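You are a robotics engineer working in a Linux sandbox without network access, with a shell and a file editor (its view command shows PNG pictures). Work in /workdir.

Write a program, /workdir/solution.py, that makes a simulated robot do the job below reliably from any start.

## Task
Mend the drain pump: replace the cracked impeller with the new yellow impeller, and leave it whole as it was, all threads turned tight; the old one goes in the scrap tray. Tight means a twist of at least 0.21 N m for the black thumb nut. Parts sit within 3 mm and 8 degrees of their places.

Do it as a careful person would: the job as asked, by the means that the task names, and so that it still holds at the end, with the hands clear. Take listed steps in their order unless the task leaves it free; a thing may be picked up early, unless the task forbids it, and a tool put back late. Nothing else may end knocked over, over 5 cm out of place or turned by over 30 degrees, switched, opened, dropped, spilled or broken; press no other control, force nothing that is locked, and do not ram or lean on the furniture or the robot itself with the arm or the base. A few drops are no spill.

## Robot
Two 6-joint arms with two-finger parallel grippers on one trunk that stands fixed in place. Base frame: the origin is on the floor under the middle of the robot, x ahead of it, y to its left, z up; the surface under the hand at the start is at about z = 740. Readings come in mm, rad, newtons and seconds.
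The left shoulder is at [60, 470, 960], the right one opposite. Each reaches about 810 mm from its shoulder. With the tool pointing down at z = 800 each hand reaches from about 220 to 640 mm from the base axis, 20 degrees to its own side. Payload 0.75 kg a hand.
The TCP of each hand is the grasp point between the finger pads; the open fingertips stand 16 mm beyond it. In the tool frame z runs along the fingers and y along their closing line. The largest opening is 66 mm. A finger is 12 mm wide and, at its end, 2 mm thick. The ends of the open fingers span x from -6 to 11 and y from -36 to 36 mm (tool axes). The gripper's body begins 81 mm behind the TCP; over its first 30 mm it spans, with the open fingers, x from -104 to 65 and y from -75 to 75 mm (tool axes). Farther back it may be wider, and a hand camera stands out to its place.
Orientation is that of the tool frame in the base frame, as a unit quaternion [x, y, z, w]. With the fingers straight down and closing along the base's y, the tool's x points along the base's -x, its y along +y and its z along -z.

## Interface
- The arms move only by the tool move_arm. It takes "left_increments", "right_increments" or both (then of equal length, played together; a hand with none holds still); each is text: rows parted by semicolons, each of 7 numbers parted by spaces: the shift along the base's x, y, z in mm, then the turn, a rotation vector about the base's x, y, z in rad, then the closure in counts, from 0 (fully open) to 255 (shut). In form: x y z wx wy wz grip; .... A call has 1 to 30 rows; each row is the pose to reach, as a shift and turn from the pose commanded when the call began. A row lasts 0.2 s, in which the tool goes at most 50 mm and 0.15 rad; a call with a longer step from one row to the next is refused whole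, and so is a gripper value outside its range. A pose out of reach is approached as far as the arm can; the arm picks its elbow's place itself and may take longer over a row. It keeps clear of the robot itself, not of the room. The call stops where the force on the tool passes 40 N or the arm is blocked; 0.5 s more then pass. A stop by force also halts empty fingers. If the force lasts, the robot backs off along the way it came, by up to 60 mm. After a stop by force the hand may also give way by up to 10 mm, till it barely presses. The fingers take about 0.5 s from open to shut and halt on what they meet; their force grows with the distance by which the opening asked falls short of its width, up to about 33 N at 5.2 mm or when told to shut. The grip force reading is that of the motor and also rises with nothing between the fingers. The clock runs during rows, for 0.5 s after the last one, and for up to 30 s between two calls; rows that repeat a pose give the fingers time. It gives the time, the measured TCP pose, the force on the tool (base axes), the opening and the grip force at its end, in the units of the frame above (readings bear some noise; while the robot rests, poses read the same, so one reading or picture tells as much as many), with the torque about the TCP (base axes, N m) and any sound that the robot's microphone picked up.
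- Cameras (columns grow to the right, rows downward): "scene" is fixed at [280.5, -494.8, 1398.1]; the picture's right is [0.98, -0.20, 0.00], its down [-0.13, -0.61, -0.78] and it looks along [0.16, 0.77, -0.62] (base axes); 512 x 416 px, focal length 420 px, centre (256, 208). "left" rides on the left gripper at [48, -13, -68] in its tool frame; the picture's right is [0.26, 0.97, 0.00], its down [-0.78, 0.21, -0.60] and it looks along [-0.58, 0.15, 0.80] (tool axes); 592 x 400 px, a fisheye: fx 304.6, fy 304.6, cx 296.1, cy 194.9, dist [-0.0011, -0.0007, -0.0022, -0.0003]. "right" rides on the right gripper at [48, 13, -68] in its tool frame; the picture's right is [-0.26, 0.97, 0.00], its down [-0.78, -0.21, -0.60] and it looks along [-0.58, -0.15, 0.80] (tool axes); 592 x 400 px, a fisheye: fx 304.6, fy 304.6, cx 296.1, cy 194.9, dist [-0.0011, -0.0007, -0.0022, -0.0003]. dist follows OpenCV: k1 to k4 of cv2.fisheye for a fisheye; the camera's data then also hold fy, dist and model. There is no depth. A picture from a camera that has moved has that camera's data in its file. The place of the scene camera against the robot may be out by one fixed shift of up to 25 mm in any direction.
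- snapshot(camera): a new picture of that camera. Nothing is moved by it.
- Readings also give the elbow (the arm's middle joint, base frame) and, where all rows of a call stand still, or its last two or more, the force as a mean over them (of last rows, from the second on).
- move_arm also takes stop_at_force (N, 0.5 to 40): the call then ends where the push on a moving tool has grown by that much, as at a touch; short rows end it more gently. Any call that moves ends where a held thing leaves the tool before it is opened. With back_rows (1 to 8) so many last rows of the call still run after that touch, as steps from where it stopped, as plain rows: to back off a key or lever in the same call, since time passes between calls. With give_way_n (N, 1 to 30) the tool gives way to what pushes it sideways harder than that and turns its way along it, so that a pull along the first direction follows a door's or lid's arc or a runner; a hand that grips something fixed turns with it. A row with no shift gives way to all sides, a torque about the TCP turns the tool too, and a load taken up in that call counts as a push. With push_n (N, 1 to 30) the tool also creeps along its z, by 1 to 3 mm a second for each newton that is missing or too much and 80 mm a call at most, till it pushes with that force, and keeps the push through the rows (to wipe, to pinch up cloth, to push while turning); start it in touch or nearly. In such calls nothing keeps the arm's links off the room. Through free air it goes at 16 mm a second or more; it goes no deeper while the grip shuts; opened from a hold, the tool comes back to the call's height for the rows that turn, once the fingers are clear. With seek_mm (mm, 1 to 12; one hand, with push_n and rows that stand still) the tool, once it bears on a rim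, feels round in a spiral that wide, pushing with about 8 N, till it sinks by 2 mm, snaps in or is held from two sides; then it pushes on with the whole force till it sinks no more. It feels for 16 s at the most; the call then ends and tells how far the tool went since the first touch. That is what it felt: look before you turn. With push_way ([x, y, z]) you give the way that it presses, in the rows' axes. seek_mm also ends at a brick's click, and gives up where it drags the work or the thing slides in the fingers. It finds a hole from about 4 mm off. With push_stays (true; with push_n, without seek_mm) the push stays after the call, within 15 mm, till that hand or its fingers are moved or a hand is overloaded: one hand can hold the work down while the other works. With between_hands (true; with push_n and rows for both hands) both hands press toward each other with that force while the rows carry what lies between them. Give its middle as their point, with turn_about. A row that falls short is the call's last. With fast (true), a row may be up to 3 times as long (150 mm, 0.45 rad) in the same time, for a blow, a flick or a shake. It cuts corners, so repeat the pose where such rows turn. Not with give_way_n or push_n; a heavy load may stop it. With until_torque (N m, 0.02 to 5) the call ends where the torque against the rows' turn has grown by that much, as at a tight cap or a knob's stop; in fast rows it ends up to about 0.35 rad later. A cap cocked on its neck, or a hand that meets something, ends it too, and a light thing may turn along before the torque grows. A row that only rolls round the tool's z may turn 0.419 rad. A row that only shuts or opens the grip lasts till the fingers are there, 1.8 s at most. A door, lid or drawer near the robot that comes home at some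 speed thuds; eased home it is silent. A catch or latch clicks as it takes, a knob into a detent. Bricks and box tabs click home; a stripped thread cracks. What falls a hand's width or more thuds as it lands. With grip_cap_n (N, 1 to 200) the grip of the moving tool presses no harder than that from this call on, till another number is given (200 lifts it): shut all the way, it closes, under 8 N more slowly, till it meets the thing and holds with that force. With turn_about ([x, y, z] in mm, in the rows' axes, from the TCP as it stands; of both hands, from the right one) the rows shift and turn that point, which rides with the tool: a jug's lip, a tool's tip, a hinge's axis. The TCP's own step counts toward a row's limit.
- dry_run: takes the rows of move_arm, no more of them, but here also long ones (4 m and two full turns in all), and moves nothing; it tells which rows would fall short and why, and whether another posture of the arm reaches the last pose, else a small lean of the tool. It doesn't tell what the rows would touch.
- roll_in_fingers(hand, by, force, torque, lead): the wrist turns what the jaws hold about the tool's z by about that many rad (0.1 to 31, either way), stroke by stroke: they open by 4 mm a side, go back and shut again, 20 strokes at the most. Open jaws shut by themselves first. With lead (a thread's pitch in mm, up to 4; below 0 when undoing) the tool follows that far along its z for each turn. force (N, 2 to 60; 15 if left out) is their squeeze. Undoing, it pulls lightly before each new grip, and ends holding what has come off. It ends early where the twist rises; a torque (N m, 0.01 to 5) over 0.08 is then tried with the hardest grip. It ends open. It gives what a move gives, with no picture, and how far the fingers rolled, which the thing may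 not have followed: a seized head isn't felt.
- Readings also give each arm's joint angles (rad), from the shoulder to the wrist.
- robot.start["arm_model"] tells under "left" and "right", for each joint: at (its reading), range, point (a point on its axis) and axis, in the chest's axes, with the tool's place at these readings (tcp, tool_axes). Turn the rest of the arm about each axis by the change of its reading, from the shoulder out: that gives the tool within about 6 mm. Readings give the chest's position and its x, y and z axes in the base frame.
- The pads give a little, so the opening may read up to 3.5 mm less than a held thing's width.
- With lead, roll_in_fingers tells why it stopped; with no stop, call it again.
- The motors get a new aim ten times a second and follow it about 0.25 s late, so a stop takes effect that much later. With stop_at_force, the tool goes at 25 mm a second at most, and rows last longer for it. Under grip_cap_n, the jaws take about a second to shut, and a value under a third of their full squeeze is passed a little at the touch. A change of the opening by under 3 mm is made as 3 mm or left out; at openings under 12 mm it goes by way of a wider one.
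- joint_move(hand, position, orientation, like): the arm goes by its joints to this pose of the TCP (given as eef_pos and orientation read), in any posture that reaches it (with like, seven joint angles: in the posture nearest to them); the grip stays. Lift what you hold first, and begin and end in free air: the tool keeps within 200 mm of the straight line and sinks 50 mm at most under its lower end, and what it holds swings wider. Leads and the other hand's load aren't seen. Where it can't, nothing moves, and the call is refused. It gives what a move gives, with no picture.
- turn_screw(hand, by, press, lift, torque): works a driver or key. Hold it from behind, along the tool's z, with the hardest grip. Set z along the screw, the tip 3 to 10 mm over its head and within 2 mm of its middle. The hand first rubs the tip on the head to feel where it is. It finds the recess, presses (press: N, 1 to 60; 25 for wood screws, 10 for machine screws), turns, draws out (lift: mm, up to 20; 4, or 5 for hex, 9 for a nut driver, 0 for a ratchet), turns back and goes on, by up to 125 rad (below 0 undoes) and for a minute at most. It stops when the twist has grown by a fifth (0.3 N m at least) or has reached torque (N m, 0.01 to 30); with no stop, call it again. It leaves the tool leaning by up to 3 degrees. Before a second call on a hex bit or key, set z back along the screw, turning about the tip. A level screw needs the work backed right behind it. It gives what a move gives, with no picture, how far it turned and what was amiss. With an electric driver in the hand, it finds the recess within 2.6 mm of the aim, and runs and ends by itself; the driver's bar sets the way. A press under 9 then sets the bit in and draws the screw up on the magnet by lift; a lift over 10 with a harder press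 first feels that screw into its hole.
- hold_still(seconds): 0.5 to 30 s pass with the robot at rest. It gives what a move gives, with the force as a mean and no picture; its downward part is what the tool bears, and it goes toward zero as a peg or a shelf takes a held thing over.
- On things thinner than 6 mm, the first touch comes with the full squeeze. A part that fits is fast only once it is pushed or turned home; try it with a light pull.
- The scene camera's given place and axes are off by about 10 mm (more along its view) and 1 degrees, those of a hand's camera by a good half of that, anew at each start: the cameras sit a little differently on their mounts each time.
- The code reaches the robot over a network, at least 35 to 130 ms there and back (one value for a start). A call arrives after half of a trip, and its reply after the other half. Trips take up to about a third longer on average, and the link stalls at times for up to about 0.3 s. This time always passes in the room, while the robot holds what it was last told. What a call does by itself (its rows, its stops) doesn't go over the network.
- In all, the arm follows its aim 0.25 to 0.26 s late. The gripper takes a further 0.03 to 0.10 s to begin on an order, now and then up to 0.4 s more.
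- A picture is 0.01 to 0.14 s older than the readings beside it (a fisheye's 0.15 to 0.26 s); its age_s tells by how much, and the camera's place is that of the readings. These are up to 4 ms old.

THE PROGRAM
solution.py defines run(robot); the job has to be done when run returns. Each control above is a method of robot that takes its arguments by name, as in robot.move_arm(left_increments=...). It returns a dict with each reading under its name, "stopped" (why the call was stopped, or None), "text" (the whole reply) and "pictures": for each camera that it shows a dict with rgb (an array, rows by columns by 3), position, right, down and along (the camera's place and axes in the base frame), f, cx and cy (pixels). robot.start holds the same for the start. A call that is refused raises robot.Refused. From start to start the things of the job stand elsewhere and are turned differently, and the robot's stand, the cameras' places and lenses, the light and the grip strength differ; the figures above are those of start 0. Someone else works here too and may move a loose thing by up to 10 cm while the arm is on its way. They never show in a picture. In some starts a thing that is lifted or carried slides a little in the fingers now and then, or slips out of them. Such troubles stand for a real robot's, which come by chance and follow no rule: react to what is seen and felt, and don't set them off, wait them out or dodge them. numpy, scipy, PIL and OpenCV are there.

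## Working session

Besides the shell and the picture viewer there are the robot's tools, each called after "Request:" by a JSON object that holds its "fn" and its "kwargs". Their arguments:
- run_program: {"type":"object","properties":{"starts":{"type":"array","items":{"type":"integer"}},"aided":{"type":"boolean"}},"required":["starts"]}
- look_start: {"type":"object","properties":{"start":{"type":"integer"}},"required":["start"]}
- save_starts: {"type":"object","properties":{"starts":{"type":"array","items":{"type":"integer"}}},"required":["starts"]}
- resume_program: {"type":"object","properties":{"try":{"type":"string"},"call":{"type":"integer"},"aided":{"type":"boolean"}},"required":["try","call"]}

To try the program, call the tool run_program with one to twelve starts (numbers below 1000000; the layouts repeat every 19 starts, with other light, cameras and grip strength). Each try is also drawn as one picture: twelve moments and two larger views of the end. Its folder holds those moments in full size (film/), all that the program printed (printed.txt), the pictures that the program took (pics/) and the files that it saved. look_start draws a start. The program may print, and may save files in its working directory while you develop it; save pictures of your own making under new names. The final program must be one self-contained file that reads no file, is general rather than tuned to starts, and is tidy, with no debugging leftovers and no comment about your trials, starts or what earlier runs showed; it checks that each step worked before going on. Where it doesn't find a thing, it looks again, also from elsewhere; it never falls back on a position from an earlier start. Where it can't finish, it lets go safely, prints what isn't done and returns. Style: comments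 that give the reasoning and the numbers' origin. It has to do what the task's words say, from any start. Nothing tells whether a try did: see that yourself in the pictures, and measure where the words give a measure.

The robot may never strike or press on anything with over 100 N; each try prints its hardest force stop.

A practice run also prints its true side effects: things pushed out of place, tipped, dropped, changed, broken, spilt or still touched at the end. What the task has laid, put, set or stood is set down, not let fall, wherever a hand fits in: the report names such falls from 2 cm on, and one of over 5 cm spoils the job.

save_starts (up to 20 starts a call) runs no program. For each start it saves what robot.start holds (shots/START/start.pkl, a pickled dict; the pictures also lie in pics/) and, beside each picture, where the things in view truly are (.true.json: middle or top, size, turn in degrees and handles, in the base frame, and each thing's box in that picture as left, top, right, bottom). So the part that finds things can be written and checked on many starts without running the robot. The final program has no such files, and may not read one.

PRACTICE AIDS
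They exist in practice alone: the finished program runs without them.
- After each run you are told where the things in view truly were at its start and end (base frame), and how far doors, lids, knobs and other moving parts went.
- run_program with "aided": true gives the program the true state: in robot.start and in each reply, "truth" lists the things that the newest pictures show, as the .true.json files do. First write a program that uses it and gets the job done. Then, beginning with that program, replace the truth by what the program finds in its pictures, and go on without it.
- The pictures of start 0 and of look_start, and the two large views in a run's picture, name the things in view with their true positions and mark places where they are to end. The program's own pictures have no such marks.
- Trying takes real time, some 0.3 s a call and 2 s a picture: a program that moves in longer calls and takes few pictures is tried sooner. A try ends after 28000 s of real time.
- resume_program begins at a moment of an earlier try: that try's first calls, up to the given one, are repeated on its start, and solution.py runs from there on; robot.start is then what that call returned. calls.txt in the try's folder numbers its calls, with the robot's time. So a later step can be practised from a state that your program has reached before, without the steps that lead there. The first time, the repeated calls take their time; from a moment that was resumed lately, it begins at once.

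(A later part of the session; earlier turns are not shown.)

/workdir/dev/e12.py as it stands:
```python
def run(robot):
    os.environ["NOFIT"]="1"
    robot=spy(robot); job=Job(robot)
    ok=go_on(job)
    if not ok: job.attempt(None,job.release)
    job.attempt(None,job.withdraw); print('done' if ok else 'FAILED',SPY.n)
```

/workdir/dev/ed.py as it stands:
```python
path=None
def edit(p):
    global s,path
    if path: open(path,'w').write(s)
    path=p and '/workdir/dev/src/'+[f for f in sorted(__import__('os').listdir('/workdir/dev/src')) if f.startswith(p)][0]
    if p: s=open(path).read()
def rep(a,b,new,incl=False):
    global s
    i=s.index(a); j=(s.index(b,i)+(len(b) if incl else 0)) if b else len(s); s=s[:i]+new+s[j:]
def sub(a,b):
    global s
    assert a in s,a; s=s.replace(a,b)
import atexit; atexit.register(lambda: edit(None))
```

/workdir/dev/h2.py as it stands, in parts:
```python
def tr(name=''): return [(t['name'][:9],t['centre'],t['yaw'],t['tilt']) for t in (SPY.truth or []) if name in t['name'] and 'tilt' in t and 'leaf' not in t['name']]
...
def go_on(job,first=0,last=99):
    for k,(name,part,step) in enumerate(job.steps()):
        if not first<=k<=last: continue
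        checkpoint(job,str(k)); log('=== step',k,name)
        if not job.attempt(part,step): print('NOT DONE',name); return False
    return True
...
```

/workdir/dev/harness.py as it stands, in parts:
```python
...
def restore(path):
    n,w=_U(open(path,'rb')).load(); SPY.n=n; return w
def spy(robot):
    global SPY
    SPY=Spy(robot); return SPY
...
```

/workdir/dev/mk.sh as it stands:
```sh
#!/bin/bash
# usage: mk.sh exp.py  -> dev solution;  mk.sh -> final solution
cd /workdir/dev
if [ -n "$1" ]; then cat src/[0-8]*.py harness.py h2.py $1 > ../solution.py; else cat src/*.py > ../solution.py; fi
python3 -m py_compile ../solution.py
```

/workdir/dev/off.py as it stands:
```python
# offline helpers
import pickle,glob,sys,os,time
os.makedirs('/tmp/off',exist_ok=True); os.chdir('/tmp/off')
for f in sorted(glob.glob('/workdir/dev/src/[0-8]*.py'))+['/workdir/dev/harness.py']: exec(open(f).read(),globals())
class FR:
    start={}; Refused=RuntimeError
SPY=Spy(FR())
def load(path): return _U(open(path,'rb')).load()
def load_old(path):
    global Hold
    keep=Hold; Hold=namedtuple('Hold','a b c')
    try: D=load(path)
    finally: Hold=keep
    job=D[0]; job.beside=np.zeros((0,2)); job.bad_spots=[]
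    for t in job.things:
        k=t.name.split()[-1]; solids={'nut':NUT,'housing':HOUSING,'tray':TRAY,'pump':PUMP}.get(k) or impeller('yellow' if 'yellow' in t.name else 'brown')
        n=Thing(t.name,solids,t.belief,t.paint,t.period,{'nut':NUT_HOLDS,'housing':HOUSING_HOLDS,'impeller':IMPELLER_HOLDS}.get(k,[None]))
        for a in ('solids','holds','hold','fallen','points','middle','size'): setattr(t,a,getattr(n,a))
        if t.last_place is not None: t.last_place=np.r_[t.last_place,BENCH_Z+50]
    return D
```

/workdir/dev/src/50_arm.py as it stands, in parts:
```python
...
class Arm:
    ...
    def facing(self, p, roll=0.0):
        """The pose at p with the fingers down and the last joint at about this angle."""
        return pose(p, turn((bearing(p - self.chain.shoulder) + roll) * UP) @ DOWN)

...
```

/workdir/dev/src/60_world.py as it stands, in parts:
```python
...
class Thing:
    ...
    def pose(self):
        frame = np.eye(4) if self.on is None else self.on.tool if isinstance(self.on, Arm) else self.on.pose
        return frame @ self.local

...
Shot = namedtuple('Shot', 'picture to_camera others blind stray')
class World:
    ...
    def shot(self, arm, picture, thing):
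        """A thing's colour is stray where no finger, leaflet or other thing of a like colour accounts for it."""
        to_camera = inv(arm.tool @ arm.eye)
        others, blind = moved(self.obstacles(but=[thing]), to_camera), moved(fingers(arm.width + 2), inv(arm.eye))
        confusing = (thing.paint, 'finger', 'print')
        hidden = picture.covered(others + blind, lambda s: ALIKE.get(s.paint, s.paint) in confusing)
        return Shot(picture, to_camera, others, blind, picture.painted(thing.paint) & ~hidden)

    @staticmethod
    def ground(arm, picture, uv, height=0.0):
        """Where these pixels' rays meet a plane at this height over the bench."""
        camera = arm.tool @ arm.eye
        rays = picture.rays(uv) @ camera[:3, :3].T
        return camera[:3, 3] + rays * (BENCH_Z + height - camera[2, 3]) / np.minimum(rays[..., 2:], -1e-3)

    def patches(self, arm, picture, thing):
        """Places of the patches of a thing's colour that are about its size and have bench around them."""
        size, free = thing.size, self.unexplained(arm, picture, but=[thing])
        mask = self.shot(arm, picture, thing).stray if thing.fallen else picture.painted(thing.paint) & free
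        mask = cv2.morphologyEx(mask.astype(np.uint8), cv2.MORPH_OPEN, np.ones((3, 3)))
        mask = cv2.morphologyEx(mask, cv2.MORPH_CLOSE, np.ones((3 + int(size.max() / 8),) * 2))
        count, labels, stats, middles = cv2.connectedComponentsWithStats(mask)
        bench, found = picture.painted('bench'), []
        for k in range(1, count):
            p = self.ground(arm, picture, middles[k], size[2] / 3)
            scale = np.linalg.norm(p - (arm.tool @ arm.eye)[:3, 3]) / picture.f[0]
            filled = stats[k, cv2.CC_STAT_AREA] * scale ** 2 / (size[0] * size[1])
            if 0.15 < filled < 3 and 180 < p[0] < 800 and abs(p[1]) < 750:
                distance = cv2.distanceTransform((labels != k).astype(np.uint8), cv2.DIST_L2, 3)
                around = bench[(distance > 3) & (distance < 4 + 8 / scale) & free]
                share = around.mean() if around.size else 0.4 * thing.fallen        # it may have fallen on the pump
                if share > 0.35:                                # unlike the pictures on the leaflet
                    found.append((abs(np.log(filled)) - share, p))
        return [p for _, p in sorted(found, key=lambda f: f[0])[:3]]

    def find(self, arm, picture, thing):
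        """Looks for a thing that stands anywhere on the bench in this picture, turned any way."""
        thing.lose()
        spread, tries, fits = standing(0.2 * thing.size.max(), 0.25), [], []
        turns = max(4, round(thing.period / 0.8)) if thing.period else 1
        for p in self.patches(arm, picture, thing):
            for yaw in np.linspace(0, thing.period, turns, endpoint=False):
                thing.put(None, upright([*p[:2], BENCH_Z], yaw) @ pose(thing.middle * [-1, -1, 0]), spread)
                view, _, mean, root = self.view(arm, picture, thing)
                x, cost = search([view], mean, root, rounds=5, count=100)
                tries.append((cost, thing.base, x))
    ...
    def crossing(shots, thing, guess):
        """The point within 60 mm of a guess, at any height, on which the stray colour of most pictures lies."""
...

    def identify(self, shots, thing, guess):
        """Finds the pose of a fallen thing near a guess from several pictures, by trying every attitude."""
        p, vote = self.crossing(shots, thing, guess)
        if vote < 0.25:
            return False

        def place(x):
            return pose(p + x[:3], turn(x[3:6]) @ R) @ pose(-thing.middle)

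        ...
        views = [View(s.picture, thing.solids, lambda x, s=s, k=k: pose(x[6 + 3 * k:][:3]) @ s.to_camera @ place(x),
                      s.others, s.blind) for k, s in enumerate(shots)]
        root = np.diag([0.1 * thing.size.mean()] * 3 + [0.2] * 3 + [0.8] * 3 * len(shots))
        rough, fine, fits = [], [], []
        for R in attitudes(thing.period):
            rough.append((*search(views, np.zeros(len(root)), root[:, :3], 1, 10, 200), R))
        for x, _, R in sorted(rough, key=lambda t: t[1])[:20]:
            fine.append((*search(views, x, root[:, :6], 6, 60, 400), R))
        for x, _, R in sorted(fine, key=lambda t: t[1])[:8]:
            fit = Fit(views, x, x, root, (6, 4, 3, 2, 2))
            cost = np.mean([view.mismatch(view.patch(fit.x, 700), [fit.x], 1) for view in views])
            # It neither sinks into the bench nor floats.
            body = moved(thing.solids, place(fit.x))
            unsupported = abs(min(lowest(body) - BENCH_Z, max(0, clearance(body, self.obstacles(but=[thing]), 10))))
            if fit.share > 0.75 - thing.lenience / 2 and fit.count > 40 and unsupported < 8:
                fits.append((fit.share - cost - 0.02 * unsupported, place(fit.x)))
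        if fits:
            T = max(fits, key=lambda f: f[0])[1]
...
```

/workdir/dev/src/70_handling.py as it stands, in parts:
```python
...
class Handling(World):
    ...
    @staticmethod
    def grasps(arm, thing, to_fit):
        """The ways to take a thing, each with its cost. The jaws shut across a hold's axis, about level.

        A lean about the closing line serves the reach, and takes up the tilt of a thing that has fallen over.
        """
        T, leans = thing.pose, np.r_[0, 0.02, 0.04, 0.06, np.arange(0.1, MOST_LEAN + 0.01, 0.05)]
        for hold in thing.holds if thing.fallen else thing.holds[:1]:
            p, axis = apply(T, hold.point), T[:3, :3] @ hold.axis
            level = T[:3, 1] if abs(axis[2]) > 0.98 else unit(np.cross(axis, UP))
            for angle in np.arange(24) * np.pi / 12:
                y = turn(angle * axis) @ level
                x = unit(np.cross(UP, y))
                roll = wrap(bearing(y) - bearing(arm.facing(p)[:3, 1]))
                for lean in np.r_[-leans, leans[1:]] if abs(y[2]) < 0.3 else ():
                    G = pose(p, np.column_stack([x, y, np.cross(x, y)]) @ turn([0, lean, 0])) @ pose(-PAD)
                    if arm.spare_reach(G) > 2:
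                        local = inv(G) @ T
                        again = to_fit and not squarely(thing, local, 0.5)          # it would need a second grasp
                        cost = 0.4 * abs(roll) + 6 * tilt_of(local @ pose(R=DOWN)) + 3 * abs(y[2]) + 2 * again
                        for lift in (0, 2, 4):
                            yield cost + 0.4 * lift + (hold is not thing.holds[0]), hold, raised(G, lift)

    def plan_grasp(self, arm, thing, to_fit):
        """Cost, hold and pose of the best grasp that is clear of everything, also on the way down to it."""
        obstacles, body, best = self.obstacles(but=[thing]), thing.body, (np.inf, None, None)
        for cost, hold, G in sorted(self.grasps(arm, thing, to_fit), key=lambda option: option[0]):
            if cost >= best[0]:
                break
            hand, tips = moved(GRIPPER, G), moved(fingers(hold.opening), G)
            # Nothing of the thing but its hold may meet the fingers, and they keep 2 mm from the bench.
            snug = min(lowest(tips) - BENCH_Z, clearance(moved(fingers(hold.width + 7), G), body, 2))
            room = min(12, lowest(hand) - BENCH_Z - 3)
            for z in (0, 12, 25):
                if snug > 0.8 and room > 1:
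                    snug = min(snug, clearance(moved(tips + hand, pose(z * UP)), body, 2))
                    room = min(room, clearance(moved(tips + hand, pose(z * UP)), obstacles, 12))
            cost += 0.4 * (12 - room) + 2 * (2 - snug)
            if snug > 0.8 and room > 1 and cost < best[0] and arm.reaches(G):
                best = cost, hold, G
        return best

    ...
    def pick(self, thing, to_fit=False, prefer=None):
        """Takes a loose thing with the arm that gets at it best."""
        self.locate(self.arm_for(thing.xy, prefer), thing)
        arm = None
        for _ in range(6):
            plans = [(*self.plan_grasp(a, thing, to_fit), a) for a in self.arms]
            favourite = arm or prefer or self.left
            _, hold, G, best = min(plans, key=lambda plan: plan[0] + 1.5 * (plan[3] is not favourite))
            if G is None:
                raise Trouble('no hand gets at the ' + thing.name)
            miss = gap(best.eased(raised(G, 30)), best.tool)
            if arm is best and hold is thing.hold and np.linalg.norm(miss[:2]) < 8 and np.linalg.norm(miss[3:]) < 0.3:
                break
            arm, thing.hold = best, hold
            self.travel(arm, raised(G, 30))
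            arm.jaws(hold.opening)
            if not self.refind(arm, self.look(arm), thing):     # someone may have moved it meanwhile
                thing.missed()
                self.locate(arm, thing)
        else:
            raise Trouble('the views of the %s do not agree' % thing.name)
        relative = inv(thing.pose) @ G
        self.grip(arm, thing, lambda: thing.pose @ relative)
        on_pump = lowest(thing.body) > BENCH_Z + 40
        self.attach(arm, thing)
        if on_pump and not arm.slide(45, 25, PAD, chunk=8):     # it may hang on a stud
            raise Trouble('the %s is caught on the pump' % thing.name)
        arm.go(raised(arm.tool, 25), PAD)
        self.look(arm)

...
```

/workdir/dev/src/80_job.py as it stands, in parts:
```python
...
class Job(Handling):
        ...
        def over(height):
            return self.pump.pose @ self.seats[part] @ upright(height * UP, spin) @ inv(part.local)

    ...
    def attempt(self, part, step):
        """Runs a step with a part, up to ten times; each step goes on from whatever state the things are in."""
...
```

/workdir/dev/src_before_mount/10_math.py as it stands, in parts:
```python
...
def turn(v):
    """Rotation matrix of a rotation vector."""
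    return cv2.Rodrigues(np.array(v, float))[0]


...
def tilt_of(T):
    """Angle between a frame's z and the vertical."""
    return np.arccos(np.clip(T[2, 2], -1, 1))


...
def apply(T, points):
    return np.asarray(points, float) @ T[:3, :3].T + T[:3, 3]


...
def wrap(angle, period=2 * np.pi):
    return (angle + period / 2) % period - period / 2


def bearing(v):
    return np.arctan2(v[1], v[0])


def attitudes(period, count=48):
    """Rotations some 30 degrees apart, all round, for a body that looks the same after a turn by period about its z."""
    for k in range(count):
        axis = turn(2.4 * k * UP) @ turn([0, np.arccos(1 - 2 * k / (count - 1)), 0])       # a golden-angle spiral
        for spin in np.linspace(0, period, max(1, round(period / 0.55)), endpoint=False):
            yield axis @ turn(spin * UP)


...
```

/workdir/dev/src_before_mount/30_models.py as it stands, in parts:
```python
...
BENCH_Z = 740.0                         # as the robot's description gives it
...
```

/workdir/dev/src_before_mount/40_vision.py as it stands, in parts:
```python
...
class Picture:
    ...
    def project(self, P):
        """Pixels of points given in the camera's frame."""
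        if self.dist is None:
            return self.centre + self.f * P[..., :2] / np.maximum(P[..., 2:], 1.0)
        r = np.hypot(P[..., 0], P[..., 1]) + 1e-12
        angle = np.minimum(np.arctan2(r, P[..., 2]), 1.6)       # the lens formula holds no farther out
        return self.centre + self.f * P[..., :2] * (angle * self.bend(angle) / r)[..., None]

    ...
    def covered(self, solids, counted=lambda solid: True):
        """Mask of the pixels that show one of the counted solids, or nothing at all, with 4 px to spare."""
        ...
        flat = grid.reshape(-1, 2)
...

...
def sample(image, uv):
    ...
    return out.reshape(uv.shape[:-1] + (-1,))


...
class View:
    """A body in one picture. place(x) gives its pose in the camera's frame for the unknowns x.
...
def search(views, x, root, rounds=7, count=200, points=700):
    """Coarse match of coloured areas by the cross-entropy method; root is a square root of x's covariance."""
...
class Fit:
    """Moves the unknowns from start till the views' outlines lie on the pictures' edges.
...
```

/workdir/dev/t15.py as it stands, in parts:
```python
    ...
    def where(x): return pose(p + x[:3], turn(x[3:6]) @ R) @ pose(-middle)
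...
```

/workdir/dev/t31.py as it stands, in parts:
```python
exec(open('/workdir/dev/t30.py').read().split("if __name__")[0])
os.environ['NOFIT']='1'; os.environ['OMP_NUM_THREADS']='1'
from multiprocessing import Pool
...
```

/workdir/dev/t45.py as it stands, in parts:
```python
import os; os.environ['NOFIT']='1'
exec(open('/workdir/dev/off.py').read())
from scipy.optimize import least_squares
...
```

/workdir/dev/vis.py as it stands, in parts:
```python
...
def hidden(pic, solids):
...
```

View /tmp/a.png

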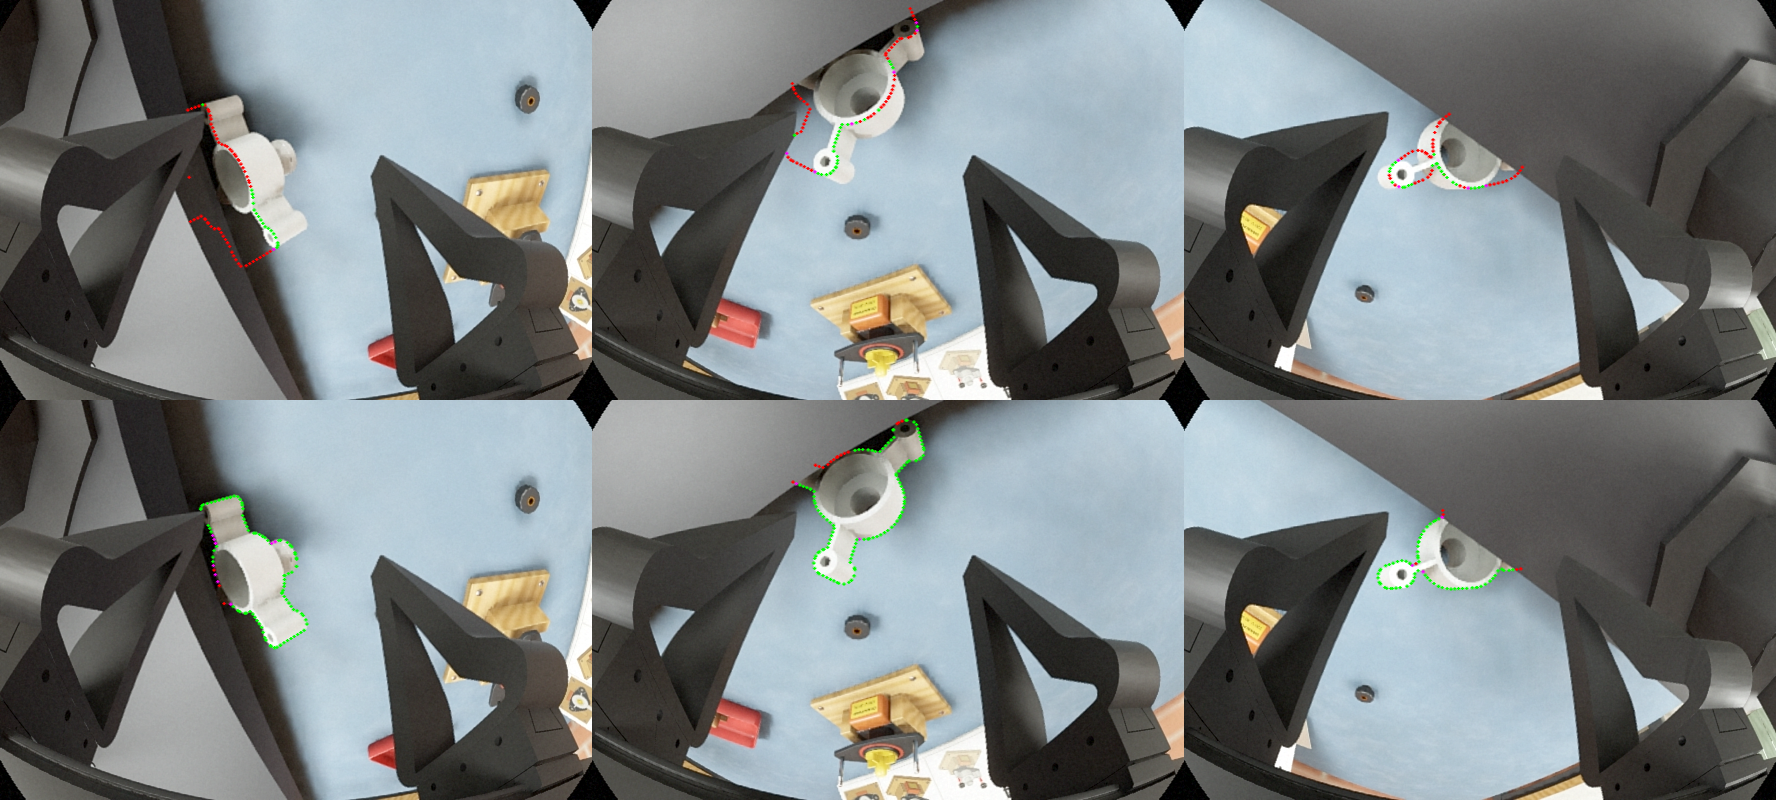

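```bash
cd /workdir/dev && cat > t46.py <<'E'
import os; os.environ['NOFIT']='1'; os.environ['OMP_NUM_THREADS']=os.environ['OPENBLAS_NUM_THREADS']='1'
exec(open('/workdir/dev/off.py').read())
cv2.setNumThreads(1)
Fit.__init__=_Finit
def silhouette(shots,thing,p):
    # every point of the body must lie on its colour, or be hidden
    rng=np.random.default_rng(0)
    P=np.vstack([s.middle+0.85*(s.points-s.middle) for s in thing.solids if s.traced]); P=P[rng.permutation(len(P))[:120]]-thing.middle
    maps=[]
    for s in shots:
        near=[o for o in s.others]
        grid=np.stack(np.meshgrid(np.arange(2,s.picture.size[0],4),np.arange(2,s.picture.size[1],4)),-1)
        hid=s.picture.covered(s.others+s.blind)
        d=cv2.distanceTransform((~s.stray).astype(np.uint8),cv2.DIST_L2,3)*np.linalg.norm(apply(s.to_camera,p))/s.picture.f[0]
        d=np.minimum(d/(0.1*thing.size.mean()),1); maps.append(np.where(hid,np.minimum(d,0.4),d).astype(np.float32))
    def cost(c,R):
        Q=c[:,None]+P@R.transpose(0,2,1)
        return np.mean([sample(m,s.picture.project(apply(s.to_camera,Q)))[...,0].mean(1) for m,s in zip(maps,shots)],0)
    R=np.array(list(attitudes(2*np.pi))); c=np.tile(p,(len(R),1)); e=cost(c,R)
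    for k in range(150):
        w=0.985**k
        c2=c+rng.normal(size=c.shape)*0.06*thing.size.mean()*w; R2=Rotation.from_rotvec(rng.normal(size=c.shape)*0.15*w).as_matrix()@R
        e2=cost(c2,R2); b=e2<e; c[b],R[b],e[b]=c2[b],R2[b],e2[b]
    out=[]
    for i in np.argsort(e):
        if all(np.linalg.norm(R[i][:,2]-o[:3,2])>0.3 or (thing.period>3 and np.linalg.norm(R[i][:,0]-o[:3,0])>0.3) for o in out): out.append(pose(c[i],R[i]))
        if len(out)==6: break
    return out
def tonal(shots,thing,p):
    def place(x): return pose(p + x[:3], turn(x[3:6]) @ R) @ pose(-thing.middle)
    views=[View(s.picture, thing.solids, lambda x, s=s: s.to_camera @ place(x), s.others, s.blind) for s in shots]
    root=np.diag([0.1 * thing.size.mean()] * 3 + [0.2] * 3); rough,fine=[],[]
    for R in attitudes(thing.period): rough.append((*search(views, np.zeros(6), root[:, :3], 1, 10, 200), R))
    for x, _, R in sorted(rough, key=lambda t: t[1])[:20]: fine.append((*search(views, x, root, 6, 60, 400), R))
    return [pose(p + x[:3], turn(x[3:6]) @ R) for x,_,R in sorted(fine, key=lambda t: t[1])[:8]]
def final(shots,thing,Ts):
    best=(0,0,np.zeros(3),0)
    for T in Ts:
        def place(x): return pose(T[:3,3] + x[:3], turn(x[3:6]) @ T[:3,:3]) @ pose(-thing.middle)
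        views = [View(s.picture, thing.solids, lambda x, s=s, k=k: pose(x[6 + 3 * k:][:3]) @ s.to_camera @ place(x), s.others, s.blind) for k, s in enumerate(shots)]
        root = np.diag([0.1 * thing.size.mean()] * 3 + [0.2] * 3 + [0.8] * 3 * len(shots)); x=np.zeros(len(root))
        fit=Fit(views,x,x,root,(6,4,3,2,2))
        if fit.count>40 and fit.share>best[0]: best=(fit.share,fit.count,apply(place(fit.x),thing.middle),np.degrees(tilt_of(place(fit.x))))
    return '%.2f/%d %s t%.0f'%(best[0],best[1],best[2].round().astype(int),best[3])
_tones=tones
def flat(c,b):
    t=_tones(c,b); t[...,1]=np.minimum(t[...,1],-0.4)*1.5; return t
files=[f for d in sorted(glob.glob('/workdir/runs/*/ids')) for f in sorted(glob.glob(d+'/*.pkl'))[:8]][::-1]
for f in files[int(sys.argv[1])::2]:
    try: job,S,th,guess,truth=load(f); shots=[Shot(Picture(s[0]),*s[1:]) for s in S]
    except Exception as e: print(f,e); continue
    p,vote=job.crossing(shots,th,guess)
    if vote<0.25: continue
    tones=_tones; a=final(shots,th,tonal(shots,th,p)); tones=flat; b=final(shots,th,tonal(shots,th,p)); c=final(shots,th,silhouette(shots,th,p))
    print(f[14:-4].replace('/ids',''),th.name[:9],'|',a,'|',b,'|',c,flush=True)
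E
(python3 t46.py 0 > /tmp/o0.txt 2>&1 & python3 t46.py 1 > /tmp/o1.txt 2>&1; wait); sort /tmp/o0.txt /tmp/o1.txt
```

```text
040_start11/0235 yellow im | 0.00/0 [0 0 0] t0 | 0.00/0 [0 0 0] t0 | 0.00/0 [0 0 0] t0
040_start11/0247 yellow im | 0.00/0 [0 0 0] t0 | 0.00/0 [0 0 0] t0 | 0.00/0 [0 0 0] t0
040_start11/0259 yellow im | 1.00/139 [225 275 757] t124 | 1.00/139 [225 275 756] t124 | 1.00/140 [225 275 756] t124
040_start11/0301 yellow im | 1.00/155 [284 275 752] t0 | 1.00/145 [284 275 752] t0 | 0.38/56 [281 277 740] t59
040_start11/0393 pump hous | 0.96/333 [293 344 759] t0 | 0.96/334 [293 344 759] t0 | 0.96/333 [293 344 759] t0
040_start3/0376 first thu | 0.00/0 [0 0 0] t0 | 0.00/0 [0 0 0] t0 | 0.00/0 [0 0 0] t0
040_start3/0386 first thu | 0.00/0 [0 0 0] t0 | 0.00/0 [0 0 0] t0 | 0.00/0 [0 0 0] t0
040_start3/0395 first thu | 0.99/107 [462 296 747] t178 | 0.99/106 [462 296 747] t180 | 0.00/0 [0 0 0] t0
040_start3/0429 first thu | 0.00/0 [0 0 0] t0 | 0.00/0 [0 0 0] t0 | 0.00/0 [0 0 0] t0
040_start3/0438 first thu | 0.00/0 [0 0 0] t0 | 0.00/0 [0 0 0] t0 | 0.00/0 [0 0 0] t0
040_start3/0447 first thu | 0.99/114 [394 255 746] t179 | 0.99/114 [394 255 746] t178 | 0.38/43 [392 257 743] t86
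040_start3/0493 first thu | 0.00/0 [0 0 0] t0 | 0.00/0 [0 0 0] t0 | 0.00/0 [0 0 0] t0
040_start3/0502 first thu | 0.90/102 [395 330 754] t90 | 0.92/103 [395 330 754] t90 | 0.90/98 [395 330 754] t89
040_start5/0203 cracked i | 1.00/164 [279  30 750] t0 | 1.00/164 [279  30 750] t0 | 1.00/164 [279  30 750] t0
040_start5/0269 yellow im | 0.99/167 [371 154 751] t0 | 0.99/169 [371 154 751] t0 | 0.74/119 [372 154 733] t178
040_start7/0106 first thu | 1.00/105 [475 362 753] t178 | 0.98/143 [475 362 750] t3 | 0.82/76 [475 362 751] t164
040_start7/0192 pump hous | 0.98/360 [396 393 761] t0 | 0.98/361 [396 393 761] t0 | 0.98/360 [396 393 761] t0
040_start8/0346 pump hous | 0.96/323 [242 376 773] t118 | 0.96/323 [242 376 773] t118 | 0.96/323 [242 376 773] t118
040_start8/0397 pump hous | 0.99/365 [516 431 759] t1 | 0.99/365 [516 431 759] t1 | 0.99/365 [516 431 759] t1
040_start9/0172 pump hous | 0.97/349 [398 244 760] t0 | 0.97/349 [398 244 760] t0 | 0.97/349 [398 244 760] t0
040_start9/0205 cracked i | 1.00/159 [322  -1 750] t0 | 1.00/158 [322  -1 750] t0 | 1.00/163 [322  -1 749] t0
041_start12/0122 first thu | 0.93/122 [502 306 752] t41 | 0.93/124 [502 306 752] t41 | 0.66/62 [503 305 753] t144
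041_start12/0239 pump hous | 0.99/367 [439 302 760] t0 | 0.99/366 [439 302 760] t0 | 0.99/367 [439 302 760] t0
041_start12/0611 second th | 0.86/144 [481  96 864] t5 | 0.41/66 [481  94 860] t20 | 0.00/0 [0 0 0] t0
041_start14/0096 first thu | 0.97/98 [478 332 753] t178 | 0.94/139 [478 332 750] t2 | 0.97/99 [478 332 752] t178
041_start14/0159 second th | 0.89/118 [468  92 864] t2 | 0.78/109 [468  92 863] t6 | 0.00/0 [0 0 0] t0
041_start15/0151 second th | 0.00/0 [0 0 0] t0 | 0.00/0 [0 0 0] t0 | 0.00/0 [0 0 0] t0
041_start15/0161 second th | 1.00/103 [436 -28 747] t176 | 0.99/105 [436 -28 747] t177 | 0.38/43 [437 -26 744] t85
041_start15/0221 second th | 0.00/0 [0 0 0] t0 | 0.00/0 [0 0 0] t0 | 0.00/0 [0 0 0] t0
041_start15/0231 second th | 0.96/101 [342 209 754] t89 | 0.97/103 [342 209 754] t89 | 0.94/100 [342 209 754] t89
041_start15/0253 second th | 0.00/0 [0 0 0] t0 | 0.00/0 [0 0 0] t0 | 0.00/0 [0 0 0] t0
041_start15/0263 second th | 0.97/105 [342 209 754] t89 | 0.97/106 [342 209 754] t89 | 0.95/100 [342 209 754] t89
041_start15/0282 second th | 0.00/0 [0 0 0] t0 | 0.00/0 [0 0 0] t0 | 0.00/0 [0 0 0] t0
041_start15/0292 second th | 0.96/103 [342 210 754] t89 | 0.96/105 [342 210 754] t89 | 0.99/104 [342 210 754] t89
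041_start16/0148 second th | 0.99/100 [595  78 746] t177 | 0.99/101 [594  78 747] t176 | 0.88/82 [594  78 746] t168
041_start16/0190 second th | 0.00/0 [0 0 0] t0 | 0.00/0 [0 0 0] t0 | 0.00/0 [0 0 0] t0
041_start16/0199 second th | 0.99/105 [599 359 755] t90 | 0.99/105 [599 360 755] t90 | 0.98/99 [599 360 755] t91
041_start16/0537 second th | 0.90/124 [472 140 863] t2 | 0.90/120 [472 140 863] t2 | 0.00/0 [0 0 0] t0
041_start17/0309 pump hous | 0.98/385 [545 252 838] t0 | 0.98/385 [545 252 838] t0 | 0.23/51 [549 250 818] t90
041_start17/0440 second th | 0.00/0 [0 0 0] t0 | 0.00/0 [0 0 0] t0 | 0.00/0 [0 0 0] t0
041_start17/0463 second th | 0.00/0 [0 0 0] t0 | 0.00/0 [0 0 0] t0 | 0.00/0 [0 0 0] t0
041_start17/0476 second th | 0.81/88 [379  27 747] t175 | 0.88/91 [379  27 746] t174 | 0.00/0 [0 0 0] t0
041_start17/0492 second th | 0.83/96 [379  27 746] t177 | 0.83/95 [379  27 747] t180 | 0.00/0 [0 0 0] t0
041_start17/0529 second th | 0.98/108 [372 212 754] t90 | 0.98/106 [372 212 753] t90 | 0.96/103 [372 212 753] t90
041_start18/0240 cracked i | 0.37/55 [665 103 796] t54 | 0.29/47 [661  93 800] t157 | 0.29/41 [662  96 801] t124
041_start18/0249 cracked i | 0.00/0 [0 0 0] t0 | 0.24/41 [597 151 846] t54 | 0.00/0 [0 0 0] t0
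041_start18/0303 cracked i | 0.00/0 [0 0 0] t0 | 0.00/0 [0 0 0] t0 | 0.00/0 [0 0 0] t0
041_start18/0312 cracked i | 0.00/0 [0 0 0] t0 | 0.00/0 [0 0 0] t0 | 0.00/0 [0 0 0] t0
041_start18/0366 cracked i | 0.00/0 [0 0 0] t0 | 0.00/0 [0 0 0] t0 | 0.00/0 [0 0 0] t0
041_start18/0375 cracked i | 0.00/0 [0 0 0] t0 | 0.00/0 [0 0 0] t0 | 0.00/0 [0 0 0] t0
041_start18/0429 cracked i | 0.00/0 [0 0 0] t0 | 0.00/0 [0 0 0] t0 | 0.00/0 [0 0 0] t0
041_start18/0438 cracked i | 0.00/0 [0 0 0] t0 | 0.00/0 [0 0 0] t0 | 0.00/0 [0 0 0] t0
042_start1/0159 second th | 0.00/0 [0 0 0] t0 | 0.00/0 [0 0 0] t0 | 0.00/0 [0 0 0] t0
042_start1/0168 second th | 0.73/100 [525 132 863] t3 | 0.54/79 [525 132 862] t3 | 0.00/0 [0 0 0] t0
042_start1/0177 second th | 0.00/0 [0 0 0] t0 | 0.30/42 [467  41 798] t119 | 0.00/0 [0 0 0] t0
042_start1/0186 second th | 0.93/112 [525 132 867] t176 | 0.90/161 [525 132 864] t2 | 0.93/116 [525 132 867] t177
042_start1/0275 pump hous | 0.54/112 [683 193 744] t91 | 0.54/113 [683 193 744] t92 | 0.98/204 [683 197 772] t90
042_start1/0284 pump hous | 0.00/0 [0 0 0] t0 | 0.17/42 [607 207 825] t80 | 0.00/0 [0 0 0] t0
042_start1/0303 pump hous | 0.00/0 [0 0 0] t0 | 0.00/0 [0 0 0] t0 | 0.00/0 [0 0 0] t0
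042_start1/0332 pump hous | 0.37/79 [691 193 752] t135 | 0.97/206 [683 197 772] t90 | 0.97/206 [683 197 772] t90
042_start10/0101 first thu | 0.71/65 [534 305 754] t90 | 0.71/63 [534 305 754] t90 | 0.00/0 [0 0 0] t0
042_start10/0110 first thu | 0.00/0 [0 0 0] t0 | 0.00/0 [0 0 0] t0 | 0.00/0 [0 0 0] t0
042_start10/0119 first thu | 0.00/0 [0 0 0] t0 | 0.00/0 [0 0 0] t0 | 0.00/0 [0 0 0] t0
042_start10/0128 first thu | 0.00/0 [0 0 0] t0 | 0.54/41 [535 306 751] t81 | 0.00/0 [0 0 0] t0
042_start10/0141 first thu | 0.00/0 [0 0 0] t0 | 0.00/0 [0 0 0] t0 | 0.00/0 [0 0 0] t0
042_start10/0151 first thu | 0.81/79 [536 308 754] t89 | 0.82/80 [536 308 754] t89 | 0.48/41 [538 309 748] t106
042_start10/0479 first thu | 0.00/0 [0 0 0] t0 | 0.00/0 [0 0 0] t0 | 0.00/0 [0 0 0] t0
042_start10/0488 first thu | 0.00/0 [0 0 0] t0 | 0.00/0 [0 0 0] t0 | 0.00/0 [0 0 0] t0
042_start15/0156 second th | 0.00/0 [0 0 0] t0 | 0.00/0 [0 0 0] t0 | 0.00/0 [0 0 0] t0
042_start15/0166 second th | 0.00/0 [0 0 0] t0 | 0.00/0 [0 0 0] t0 | 0.00/0 [0 0 0] t0
042_start15/0175 second th | 1.00/112 [331 136 747] t177 | 1.00/106 [330 136 747] t178 | 0.55/46 [335 137 736] t136
042_start15/0216 second th | 0.00/0 [0 0 0] t0 | 0.00/0 [0 0 0] t0 | 0.00/0 [0 0 0] t0
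042_start15/0226 second th | 0.98/111 [319 214 754] t89 | 0.97/105 [319 214 754] t89 | 0.94/105 [319 214 754] t89
042_start15/0315 cracked i | 0.99/160 [597 -34 756] t124 | 0.99/160 [597 -34 756] t124 | 0.99/162 [597 -34 756] t124
042_start18/0217 cracked i | 0.99/134 [607   5 755] t124 | 0.99/138 [607   5 755] t124 | 0.99/139 [607   5 755] t124
042_start20/0396 first thu | 0.00/0 [0 0 0] t0 | 0.00/0 [0 0 0] t0 | 0.00/0 [0 0 0] t0
042_start20/0405 first thu | 0.00/0 [0 0 0] t0 | 0.00/0 [0 0 0] t0 | 0.00/0 [0 0 0] t0
042_start20/0414 first thu | 0.91/143 [533 249 864] t1 | 0.89/136 [533 249 864] t0 | 0.00/0 [0 0 0] t0
042_start21/0116 first thu | 0.00/0 [0 0 0] t0 | 0.00/0 [0 0 0] t0 | 0.00/0 [0 0 0] t0
042_start21/0125 first thu | 0.00/0 [0 0 0] t0 | 0.00/0 [0 0 0] t0 | 0.00/0 [0 0 0] t0
042_start21/0138 first thu | 0.00/0 [0 0 0] t0 | 0.00/0 [0 0 0] t0 | 0.00/0 [0 0 0] t0
042_start21/0152 first thu | 0.00/0 [0 0 0] t0 | 0.00/0 [0 0 0] t0 | 0.00/0 [0 0 0] t0
042_start21/0176 first thu | 0.00/0 [0 0 0] t0 | 0.00/0 [0 0 0] t0 | 0.00/0 [0 0 0] t0
042_start21/0189 first thu | 0.00/0 [0 0 0] t0 | 0.00/0 [0 0 0] t0 | 0.00/0 [0 0 0] t0
042_start21/0199 first thu | 0.00/0 [0 0 0] t0 | 0.00/0 [0 0 0] t0 | 0.00/0 [0 0 0] t0
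042_start21/0209 first thu | 0.00/0 [0 0 0] t0 | 0.00/0 [0 0 0] t0 | 0.00/0 [0 0 0] t0
042_start22/0437 first thu | 0.00/0 [0 0 0] t0 | 0.00/0 [0 0 0] t0 | 0.00/0 [0 0 0] t0
042_start22/0447 first thu | 0.75/115 [479 209 863] t7 | 0.69/110 [479 210 862] t5 | 0.00/0 [0 0 0] t0
055_start41/0145 second nu | 0.99/152 [338 243 751] t2 | 0.97/149 [338 243 751] t3 | 0.00/0 [0 0 0] t0
055_start41/0185 pump hous | 0.97/353 [347 405 759] t0 | 0.97/353 [347 405 759] t0 | 0.97/352 [347 405 759] t0
056_start61/0246 cracked i | 0.00/0 [0 0 0] t0 | 0.00/0 [0 0 0] t0 | 0.68/101 [ 431 -158  754] t1
056_start61/0303 cracked i | 0.00/0 [0 0 0] t0 | 0.00/0 [0 0 0] t0 | 0.67/97 [ 431 -158  754] t2
056_start61/0359 cracked i | 0.00/0 [0 0 0] t0 | 0.00/0 [0 0 0] t0 | 1.00/175 [ 432 -158  754] t0
056_start61/0415 cracked i | 0.00/0 [0 0 0] t0 | 0.00/0 [0 0 0] t0 | 0.99/170 [ 432 -158  754] t0
056_start61/0471 cracked i | 0.00/0 [0 0 0] t0 | 0.00/0 [0 0 0] t0 | 1.00/168 [ 432 -158  755] t0
056_start61/0527 cracked i | 0.00/0 [0 0 0] t0 | 0.00/0 [0 0 0] t0 | 0.80/120 [ 433 -158  737] t179
056_start61/0583 cracked i | 0.00/0 [0 0 0] t0 | 0.00/0 [0 0 0] t0 | 0.82/124 [ 433 -157  737] t179
056_start61/0639 cracked i | 0.00/0 [0 0 0] t0 | 0.00/0 [0 0 0] t0 | 0.99/175 [ 433 -158  755] t0
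057_start69/0390 pump hous | 0.00/0 [0 0 0] t0 | 0.00/0 [0 0 0] t0 | 0.27/43 [762 291 766] t73
057_start69/0414 pump hous | 0.00/0 [0 0 0] t0 | 0.00/0 [0 0 0] t0 | 0.88/270 [218 295 774] t133
057_start69/0483 pump hous | 0.00/0 [0 0 0] t0 | 0.00/0 [0 0 0] t0 | 0.00/0 [0 0 0] t0
057_start69/0507 pump hous | 0.00/0 [0 0 0] t0 | 0.00/0 [0 0 0] t0 | 0.89/274 [218 295 774] t133
```

```bash
cd /workdir/dev && cat > /tmp/e.py <<'E'
exec(open('ed.py').read())
edit('60')
sub('''    def identify(self''','''    @staticmethod
    def silhouettes(shots, thing, p):
        """Six unlike places and attitudes near p at which a thing lies best within its stray colour, by random walks.

        This holds where shade or a ground of like tone misleads the search by tones, but not if much is hidden.
        """
        rng, size, maps = np.random.default_rng(0), thing.size.mean(), []
        inner = np.vstack([s.middle + 0.85 * (s.points - s.middle) for s in thing.solids if s.traced])
        inner = rng.permutation(inner)[:120] - thing.middle
        for s in shots:
            scale = 0.1 * size * s.picture.f[0] / np.linalg.norm(apply(s.to_camera, p))
            astray = cv2.distanceTransform((~s.stray).astype(np.uint8), cv2.DIST_L2, 3) / scale
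            maps.append(np.minimum(astray, 1 - 0.6 * s.picture.covered(s.others + s.blind)).astype(np.float32))
        R = np.array([*attitudes(2 * np.pi)])
        places, costs = np.tile(p, (len(R), 1)), np.full(len(R), np.inf)
        for stride in 0.985 ** np.arange(150):
            shifted = places + rng.normal(0, 0.06 * size * stride, places.shape)
            turned = Rotation.from_rotvec(rng.normal(0, 0.15 * stride, places.shape)).as_matrix() @ R
            P = shifted[:, None] + inner @ turned.transpose(0, 2, 1)
            astray = np.mean([sample(m, s.picture.project(apply(s.to_camera, P))) for m, s in zip(maps, shots)], (0, 3))
            cost = np.maximum(astray, P[..., 2] < BENCH_Z).mean(1)
            better = cost < costs
            places[better], R[better], costs[better] = shifted[better], turned[better], cost[better]
        axes, best = R if thing.period > np.pi else R[:, :, 2], []
        for i in np.argsort(costs):
            if len(best) < 6 and all(np.linalg.norm(axes[i] - axes[k]) > 0.35 for k in best):
                best.append(i)
        return zip(places[best], R[best])

    def identify(self''')
sub("""        for x, _, R in sorted(fine, key=lambda t: t[1])[:8]:
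""","""        starts = [(x, R) for x, _, R in sorted(fine, key=lambda t: t[1])[:8]]
        starts += [(np.pad(q - p, (0, len(root) - 3)), R) for q, R in self.silhouettes(shots, thing, p)]
        for x, R in starts:
""")
edit('70')
sub("def grasps(arm, thing, to_fit):","def grasps(arm, thing, to_fit, inertia):")
sub("""        A lean about the closing line serves the reach, and takes up the tilt of a thing that has fallen over.
""","""        A lean about the closing line serves the reach, and takes up the tilt of a thing that has fallen over.
        inertia is the cost of each rad of roll from where the hand is, so that it does not waver between two ways.
""")
sub("""                roll = wrap(bearing(y) - bearing(arm.facing(p)[:3, 1]))
""","""                roll = wrap(bearing(y) - bearing(arm.facing(p)[:3, 1]))
                rolling = 0.4 * abs(roll) + inertia * abs(roll - arm.q[5])
""")
sub("cost = 0.4 * abs(roll) + 6 *","cost = rolling + 6 *")
sub("def plan_grasp(self, arm, thing, to_fit):","def plan_grasp(self, arm, thing, to_fit, inertia):")
sub("self.grasps(arm, thing, to_fit),","self.grasps(arm, thing, to_fit, inertia),")
sub("""        for _ in range(6):
            plans = [(*self.plan_grasp(a, thing, to_fit), a) for a in self.arms]""","""        for count in range(6):
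            plans = [(*self.plan_grasp(a, thing, to_fit, 0.3 * count), a) for a in self.arms]""")
E
python3 /tmp/e.py; awk 'length>120{print FILENAME": "FNR}' src/*.py; cat > t47.py <<'E'
import os; os.environ['NOFIT']='1'; os.environ['OMP_NUM_THREADS']=os.environ['OPENBLAS_NUM_THREADS']='1'
exec(open('/workdir/dev/off.py').read())
cv2.setNumThreads(1); Fit.__init__=_Finit
keep=[l.split()[0] for l in open('/tmp/o0.txt').readlines()+open('/tmp/o1.txt').readlines() if l.count('0.00/0')<3]
for k in sorted(keep)[int(sys.argv[1])::2]:
    job,S,th,guess,truth=load('/workdir/runs/%s/ids/%s.pkl'%tuple(k.split('/'))); shots=[Shot(Picture(s[0]),*s[1:]) for s in S]
    th.lenience=0; t=time.time(); ok=job.identify(shots,th,guess)
    SPY.truth=truth
    print(k,th.name[:9],ok and (th.place.round(),round(np.degrees(tilt_of(th.pose)))),[(x[1],x[3]) for x in tr(th.name.split()[-1]) if np.linalg.norm(np.array(x[1][:2])-guess[:2])<70],'%.0fs'%(time.time()-t),flush=True)
E
(python3 t47.py 0 > /tmp/p0.txt 2>&1 & python3 t47.py 1 > /tmp/p1.txt 2>&1; wait); sort /tmp/p0.txt /tmp/p1.txt; grep checkpoint ../runs/057_start69/log.txt; cat e13.py
```

```text
                                                                                                            ^^
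                                                                                                            ^^
    print(k,th.name[:9],ok and (th.place.round(),round(np.degrees(tilt_of(th.pose)))),[(x[1],x[3]) for x in tr(th.name.split()[-1]) if np.linalg.norm(np.array(x[1][:2])-guess[:2])<70],'%.0fs'%(time.time()-t),flush=True)
    print(k,th.name[:9],ok and (th.place.round(),round(np.degrees(tilt_of(th.pose)))),[(x[1],x[3]) for x in tr(th.name.split()[-1]) if np.linalg.norm(np.array(x[1][:2])-guess[:2])<70],'%.0fs'%(time.time()-t),flush=True)
  File "/workdir/dev/t47.py", line 9, in <module>
  File "/workdir/dev/t47.py", line 9, in <module>
NameError: name 'tr' is not defined. Did you mean: 'th'?
NameError: name 'tr' is not defined. Did you mean: 'th'?
Traceback (most recent call last):
Traceback (most recent call last):
== checkpoint 0 call 0 t 0
== checkpoint 1 call 24 t 28.1
== checkpoint 2 call 55 t 83.2
== checkpoint 3 call 103 t 176.4
== checkpoint 4 call 161 t 281.6
== checkpoint 5 call 191 t 322.8
== checkpoint 6 call 248 t 397.8
== checkpoint 7 call 356 t 573.5
def run(robot):
    robot=spy(robot); job=restore('/workdir/runs/026_start13/ck_3.pkl'); arm=job.left; nut=job.nuts[1]
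    job.grip_seated(nut,-STROKE); job.turn_nut(nut,STROKE); arm.jaws(39)
    c=arm.chain; log('axis6 vs z',c.axes[5],c.tool[:3,2],'off',np.cross(c.tool[:3,3]-c.points[5],c.axes[5]))
    def rel(): 
        T=inv(job.pump.pose@job.seats[nut])@arm.tool; return apply(T,[0,0,16]).round(1),np.degrees(T[:3,2]).round(1)
    log('start',rel(),arm.reply['left_joint angles'])
    try:
      for a in np.linspace(STROKE,-STROKE,8)[1:]:
        arm.roll(a); r0=rel(); job.look(arm); log('roll',round(a,2),r0,rel(),arm.reply['left_joint angles'],arm.force)
    except Trouble as e: log(e)
```

```bash
cd /workdir/dev && sed -i "s|^cv2.setNumThreads(1); Fit.__init__=_Finit|&; exec(open('/workdir/dev/h2.py').readline())|" t47.py; (python3 t47.py 0 > /tmp/p0.txt 2>&1 & python3 t47.py 1 > /tmp/p1.txt 2>&1; wait); sort /tmp/p0.txt /tmp/p1.txt | sed 's/array//; s/\.0,/,/g; s/\.,/,/g'; cat > e27.py <<'E'
def run(robot):
    os.environ["NOFIT"]="1"
    robot=spy(robot); job=restore('/workdir/runs/057_start69/ck_7.pkl')
    ok=go_on(job,7,7)
    if not ok: job.attempt(None,job.release)
    job.attempt(None,job.withdraw); print('done' if ok else 'FAILED',SPY.n)
E
./mk.sh e27.py
```

```text
040_start11/0259 yellow im (([225, 275, 756.]), 124) [([239, 278, 753.0], 123)] 10s
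040_start11/0301 yellow im (([284, 275, 750.]), 0) [([297, 283, 754.0], 0)] 9s
040_start11/0393 pump hous (([293, 344, 759.]), 0) [([316, 352, 768.0], 0)] 13s
040_start3/0395 first thu (([462, 296, 747.]), 180) [([464, 291, 750.0], 173)] 6s
040_start3/0447 first thu (([394, 255, 746.]), 179) [] 5s
040_start3/0502 first thu (([395, 330, 754.]), 89) [([395, 325, 754.0], 90)] 5s
040_start5/0203 cracked i (([279,  30, 750.]), 0) [([275, 31, 754.0], 0)] 7s
040_start5/0269 yellow im (([371, 154, 750.]), 0) [([367, 153, 754.0], 0)] 6s
040_start7/0106 first thu (([474, 362, 750.]), 0) [([473, 358, 748.0], 0)] 4s
040_start7/0192 pump hous (([396, 393, 759.]), 0) [([380, 389, 768.0], 0)] 10s
040_start8/0346 pump hous (([242, 376, 773.]), 118) [([238, 373, 781.0], 118)] 9s
040_start8/0397 pump hous (([516, 431, 759.]), 0) [([535, 419, 768.0], 0)] 9s
040_start9/0172 pump hous (([398, 244, 759.]), 0) [([415, 249, 768.0], 0)] 10s
040_start9/0205 cracked i (([322,  -1, 750.]), 0) [([328, 2, 754.0], 0)] 6s
041_start12/0122 first thu (([502, 306, 752.]), 41) [([497, 307, 751.0], 42)] 6s
041_start12/0239 pump hous (([439, 302, 759.]), 0) [([444, 313, 768.0], 0)] 10s
041_start12/0611 second th (([481,  96, 864.]), 5) [([478, 96, 862.0], 0)] 7s
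041_start14/0096 first thu (([477, 332, 750.]), 0) [([486, 334, 748.0], 0)] 5s
041_start14/0159 second th (([468,  92, 864.]), 2) [([478, 96, 862.0], 0)] 5s
041_start15/0161 second th (([436, -28, 747.]), 176) [([441, -22, 748.0], 180)] 5s
041_start15/0231 second th (([342, 209, 754.]), 89) [([345, 214, 754.0], 90)] 5s
041_start15/0263 second th (([342, 209, 754.]), 89) [([345, 214, 754.0], 90)] 5s
041_start15/0292 second th (([342, 210, 754.]), 89) [([345, 214, 754.0], 90)] 4s
041_start16/0148 second th (([594,  78, 747.]), 175) [([602, 87, 748.0], 180)] 5s
041_start16/0199 second th (([599, 360, 755.]), 91) [([602, 370, 754.0], 90)] 4s
041_start16/0537 second th (([472, 140, 863.]), 2) [([478, 146, 862.0], 0)] 5s
041_start17/0309 pump hous (([545, 252, 838.]), 0) [([557, 250, 846.0], 0)] 11s
041_start17/0476 second th (([379,  27, 747.]), 175) [([377, 28, 748.0], 180)] 4s
041_start17/0492 second th (([379,  27, 746.]), 177) [([377, 28, 748.0], 180)] 6s
041_start17/0529 second th (([372, 212, 754.]), 90) [([371, 211, 754.0], 90)] 5s
041_start18/0240 cracked i False [([625, 107, 754.0], 0)] 8s
041_start18/0249 cracked i False [] 7s
042_start1/0168 second th False [([528, 146, 862.0], 0)] 5s
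042_start1/0177 second th False [] 5s
042_start1/0186 second th (([525, 132, 864.]), 3) [([528, 146, 862.0], 0)] 5s
042_start1/0275 pump hous (([683, 197, 772.]), 90) [([675, 218, 785.0], 90)] 10s
042_start1/0284 pump hous False [] 10s
042_start1/0332 pump hous (([683, 197, 772.]), 90) [([675, 218, 785.0], 90)] 10s
042_start10/0101 first thu False [([534, 304, 754.0], 90)] 5s
042_start10/0128 first thu False [] 5s
042_start10/0151 first thu (([536, 308, 754.]), 89) [([534, 304, 754.0], 90)] 5s
042_start15/0175 second th (([331, 136, 747.]), 177) [([333, 139, 748.0], 180)] 4s
042_start15/0226 second th (([319, 214, 754.]), 89) [([322, 217, 754.0], 90)] 5s
042_start15/0315 cracked i (([597, -34, 756.]), 124) [([598, -24, 753.0], 123)] 7s
042_start18/0217 cracked i (([607,   5, 755.]), 124) [([612, 20, 753.0], 123)] 7s
042_start20/0414 first thu (([533, 249, 864.]), 1) [([528, 254, 862.0], 0)] 6s
042_start22/0447 first thu (([479, 209, 863.]), 7) [([478, 204, 862.0], 0)] 5s
055_start41/0145 second nu (([338, 243, 750.]), 0) [([335, 233, 748.0], 0)] 5s
055_start41/0185 pump hous (([347, 405, 759.]), 0) [([360, 400, 768.0], 0)] 10s
056_start61/0246 cracked i (([ 431, -158,  754.]), 0) [([430, -156, 758.0], 0)] 9s
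056_start61/0303 cracked i (([ 431, -158,  755.]), 0) [([430, -156, 758.0], 0)] 7s
056_start61/0359 cracked i (([ 432, -158,  754.]), 0) [([430, -156, 758.0], 0)] 8s
056_start61/0415 cracked i (([ 432, -158,  754.]), 0) [([430, -156, 758.0], 0)] 7s
056_start61/0471 cracked i (([ 432, -158,  755.]), 0) [([430, -156, 758.0], 0)] 7s
056_start61/0527 cracked i (([ 433, -158,  755.]), 0) [([430, -156, 758.0], 0)] 7s
056_start61/0583 cracked i (([ 433, -158,  755.]), 0) [([430, -156, 758.0], 0)] 7s
056_start61/0639 cracked i (([ 433, -158,  754.]), 0) [([430, -156, 758.0], 0)] 6s
057_start69/0390 pump hous False [] 9s
057_start69/0414 pump hous (([218, 295, 774.]), 133) [] 10s
057_start69/0507 pump hous (([218, 295, 774.]), 133) [] 10s
```

Request:
{"fn": "resume_program", "kwargs": {"try": "057_start69", "call": 356}}

```text
start 69: the program ran to its end; ended at 874 s after 160 calls; force stops 0; side effects: none; picture: runs/058_start69/film.png
truly, at the start (base frame, mm): yellow impeller middle [595.0, 147.0, 754.0], turned -94.0 degrees; pump housing middle [506.0, 150.0, 846.0], turned -90.0 degrees; black thumb nut middle [478.0, 204.0, 856.0], turned -90.0 degrees; black thumb nut middle [478.0, 96.0, 856.0], turned -90.0 degrees; drain scrap top [405.0, -119.0, 744.0], turned 36.0 degrees; scrap tray middle [405.0, -119.0, 755.0], turned 36.0 degrees
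truly, at the end (base frame, mm): yellow impeller middle [490.0, 150.0, 836.0], turned -179.0 degrees; pump housing middle [506.0, 150.0, 846.0], turned -90.0 degrees; black thumb nut middle [483.0, 329.0, 748.0], turned 22.0 degrees; black thumb nut middle [337.0, 211.0, 748.0], turned -8.0 degrees; cracked impeller middle [394.0, -129.0, 758.0], turned -135.0 degrees; drain scrap top [405.0, -119.0, 744.0], turned 36.0 degrees; scrap tray middle [405.0, -119.0, 755.0], turned 36.0 degrees
Trouble: the pump housing slipped out of the fingers
done 516
```

```bash
cd /workdir/dev && ./mk.sh e12.py
```

```text
(no output)
```

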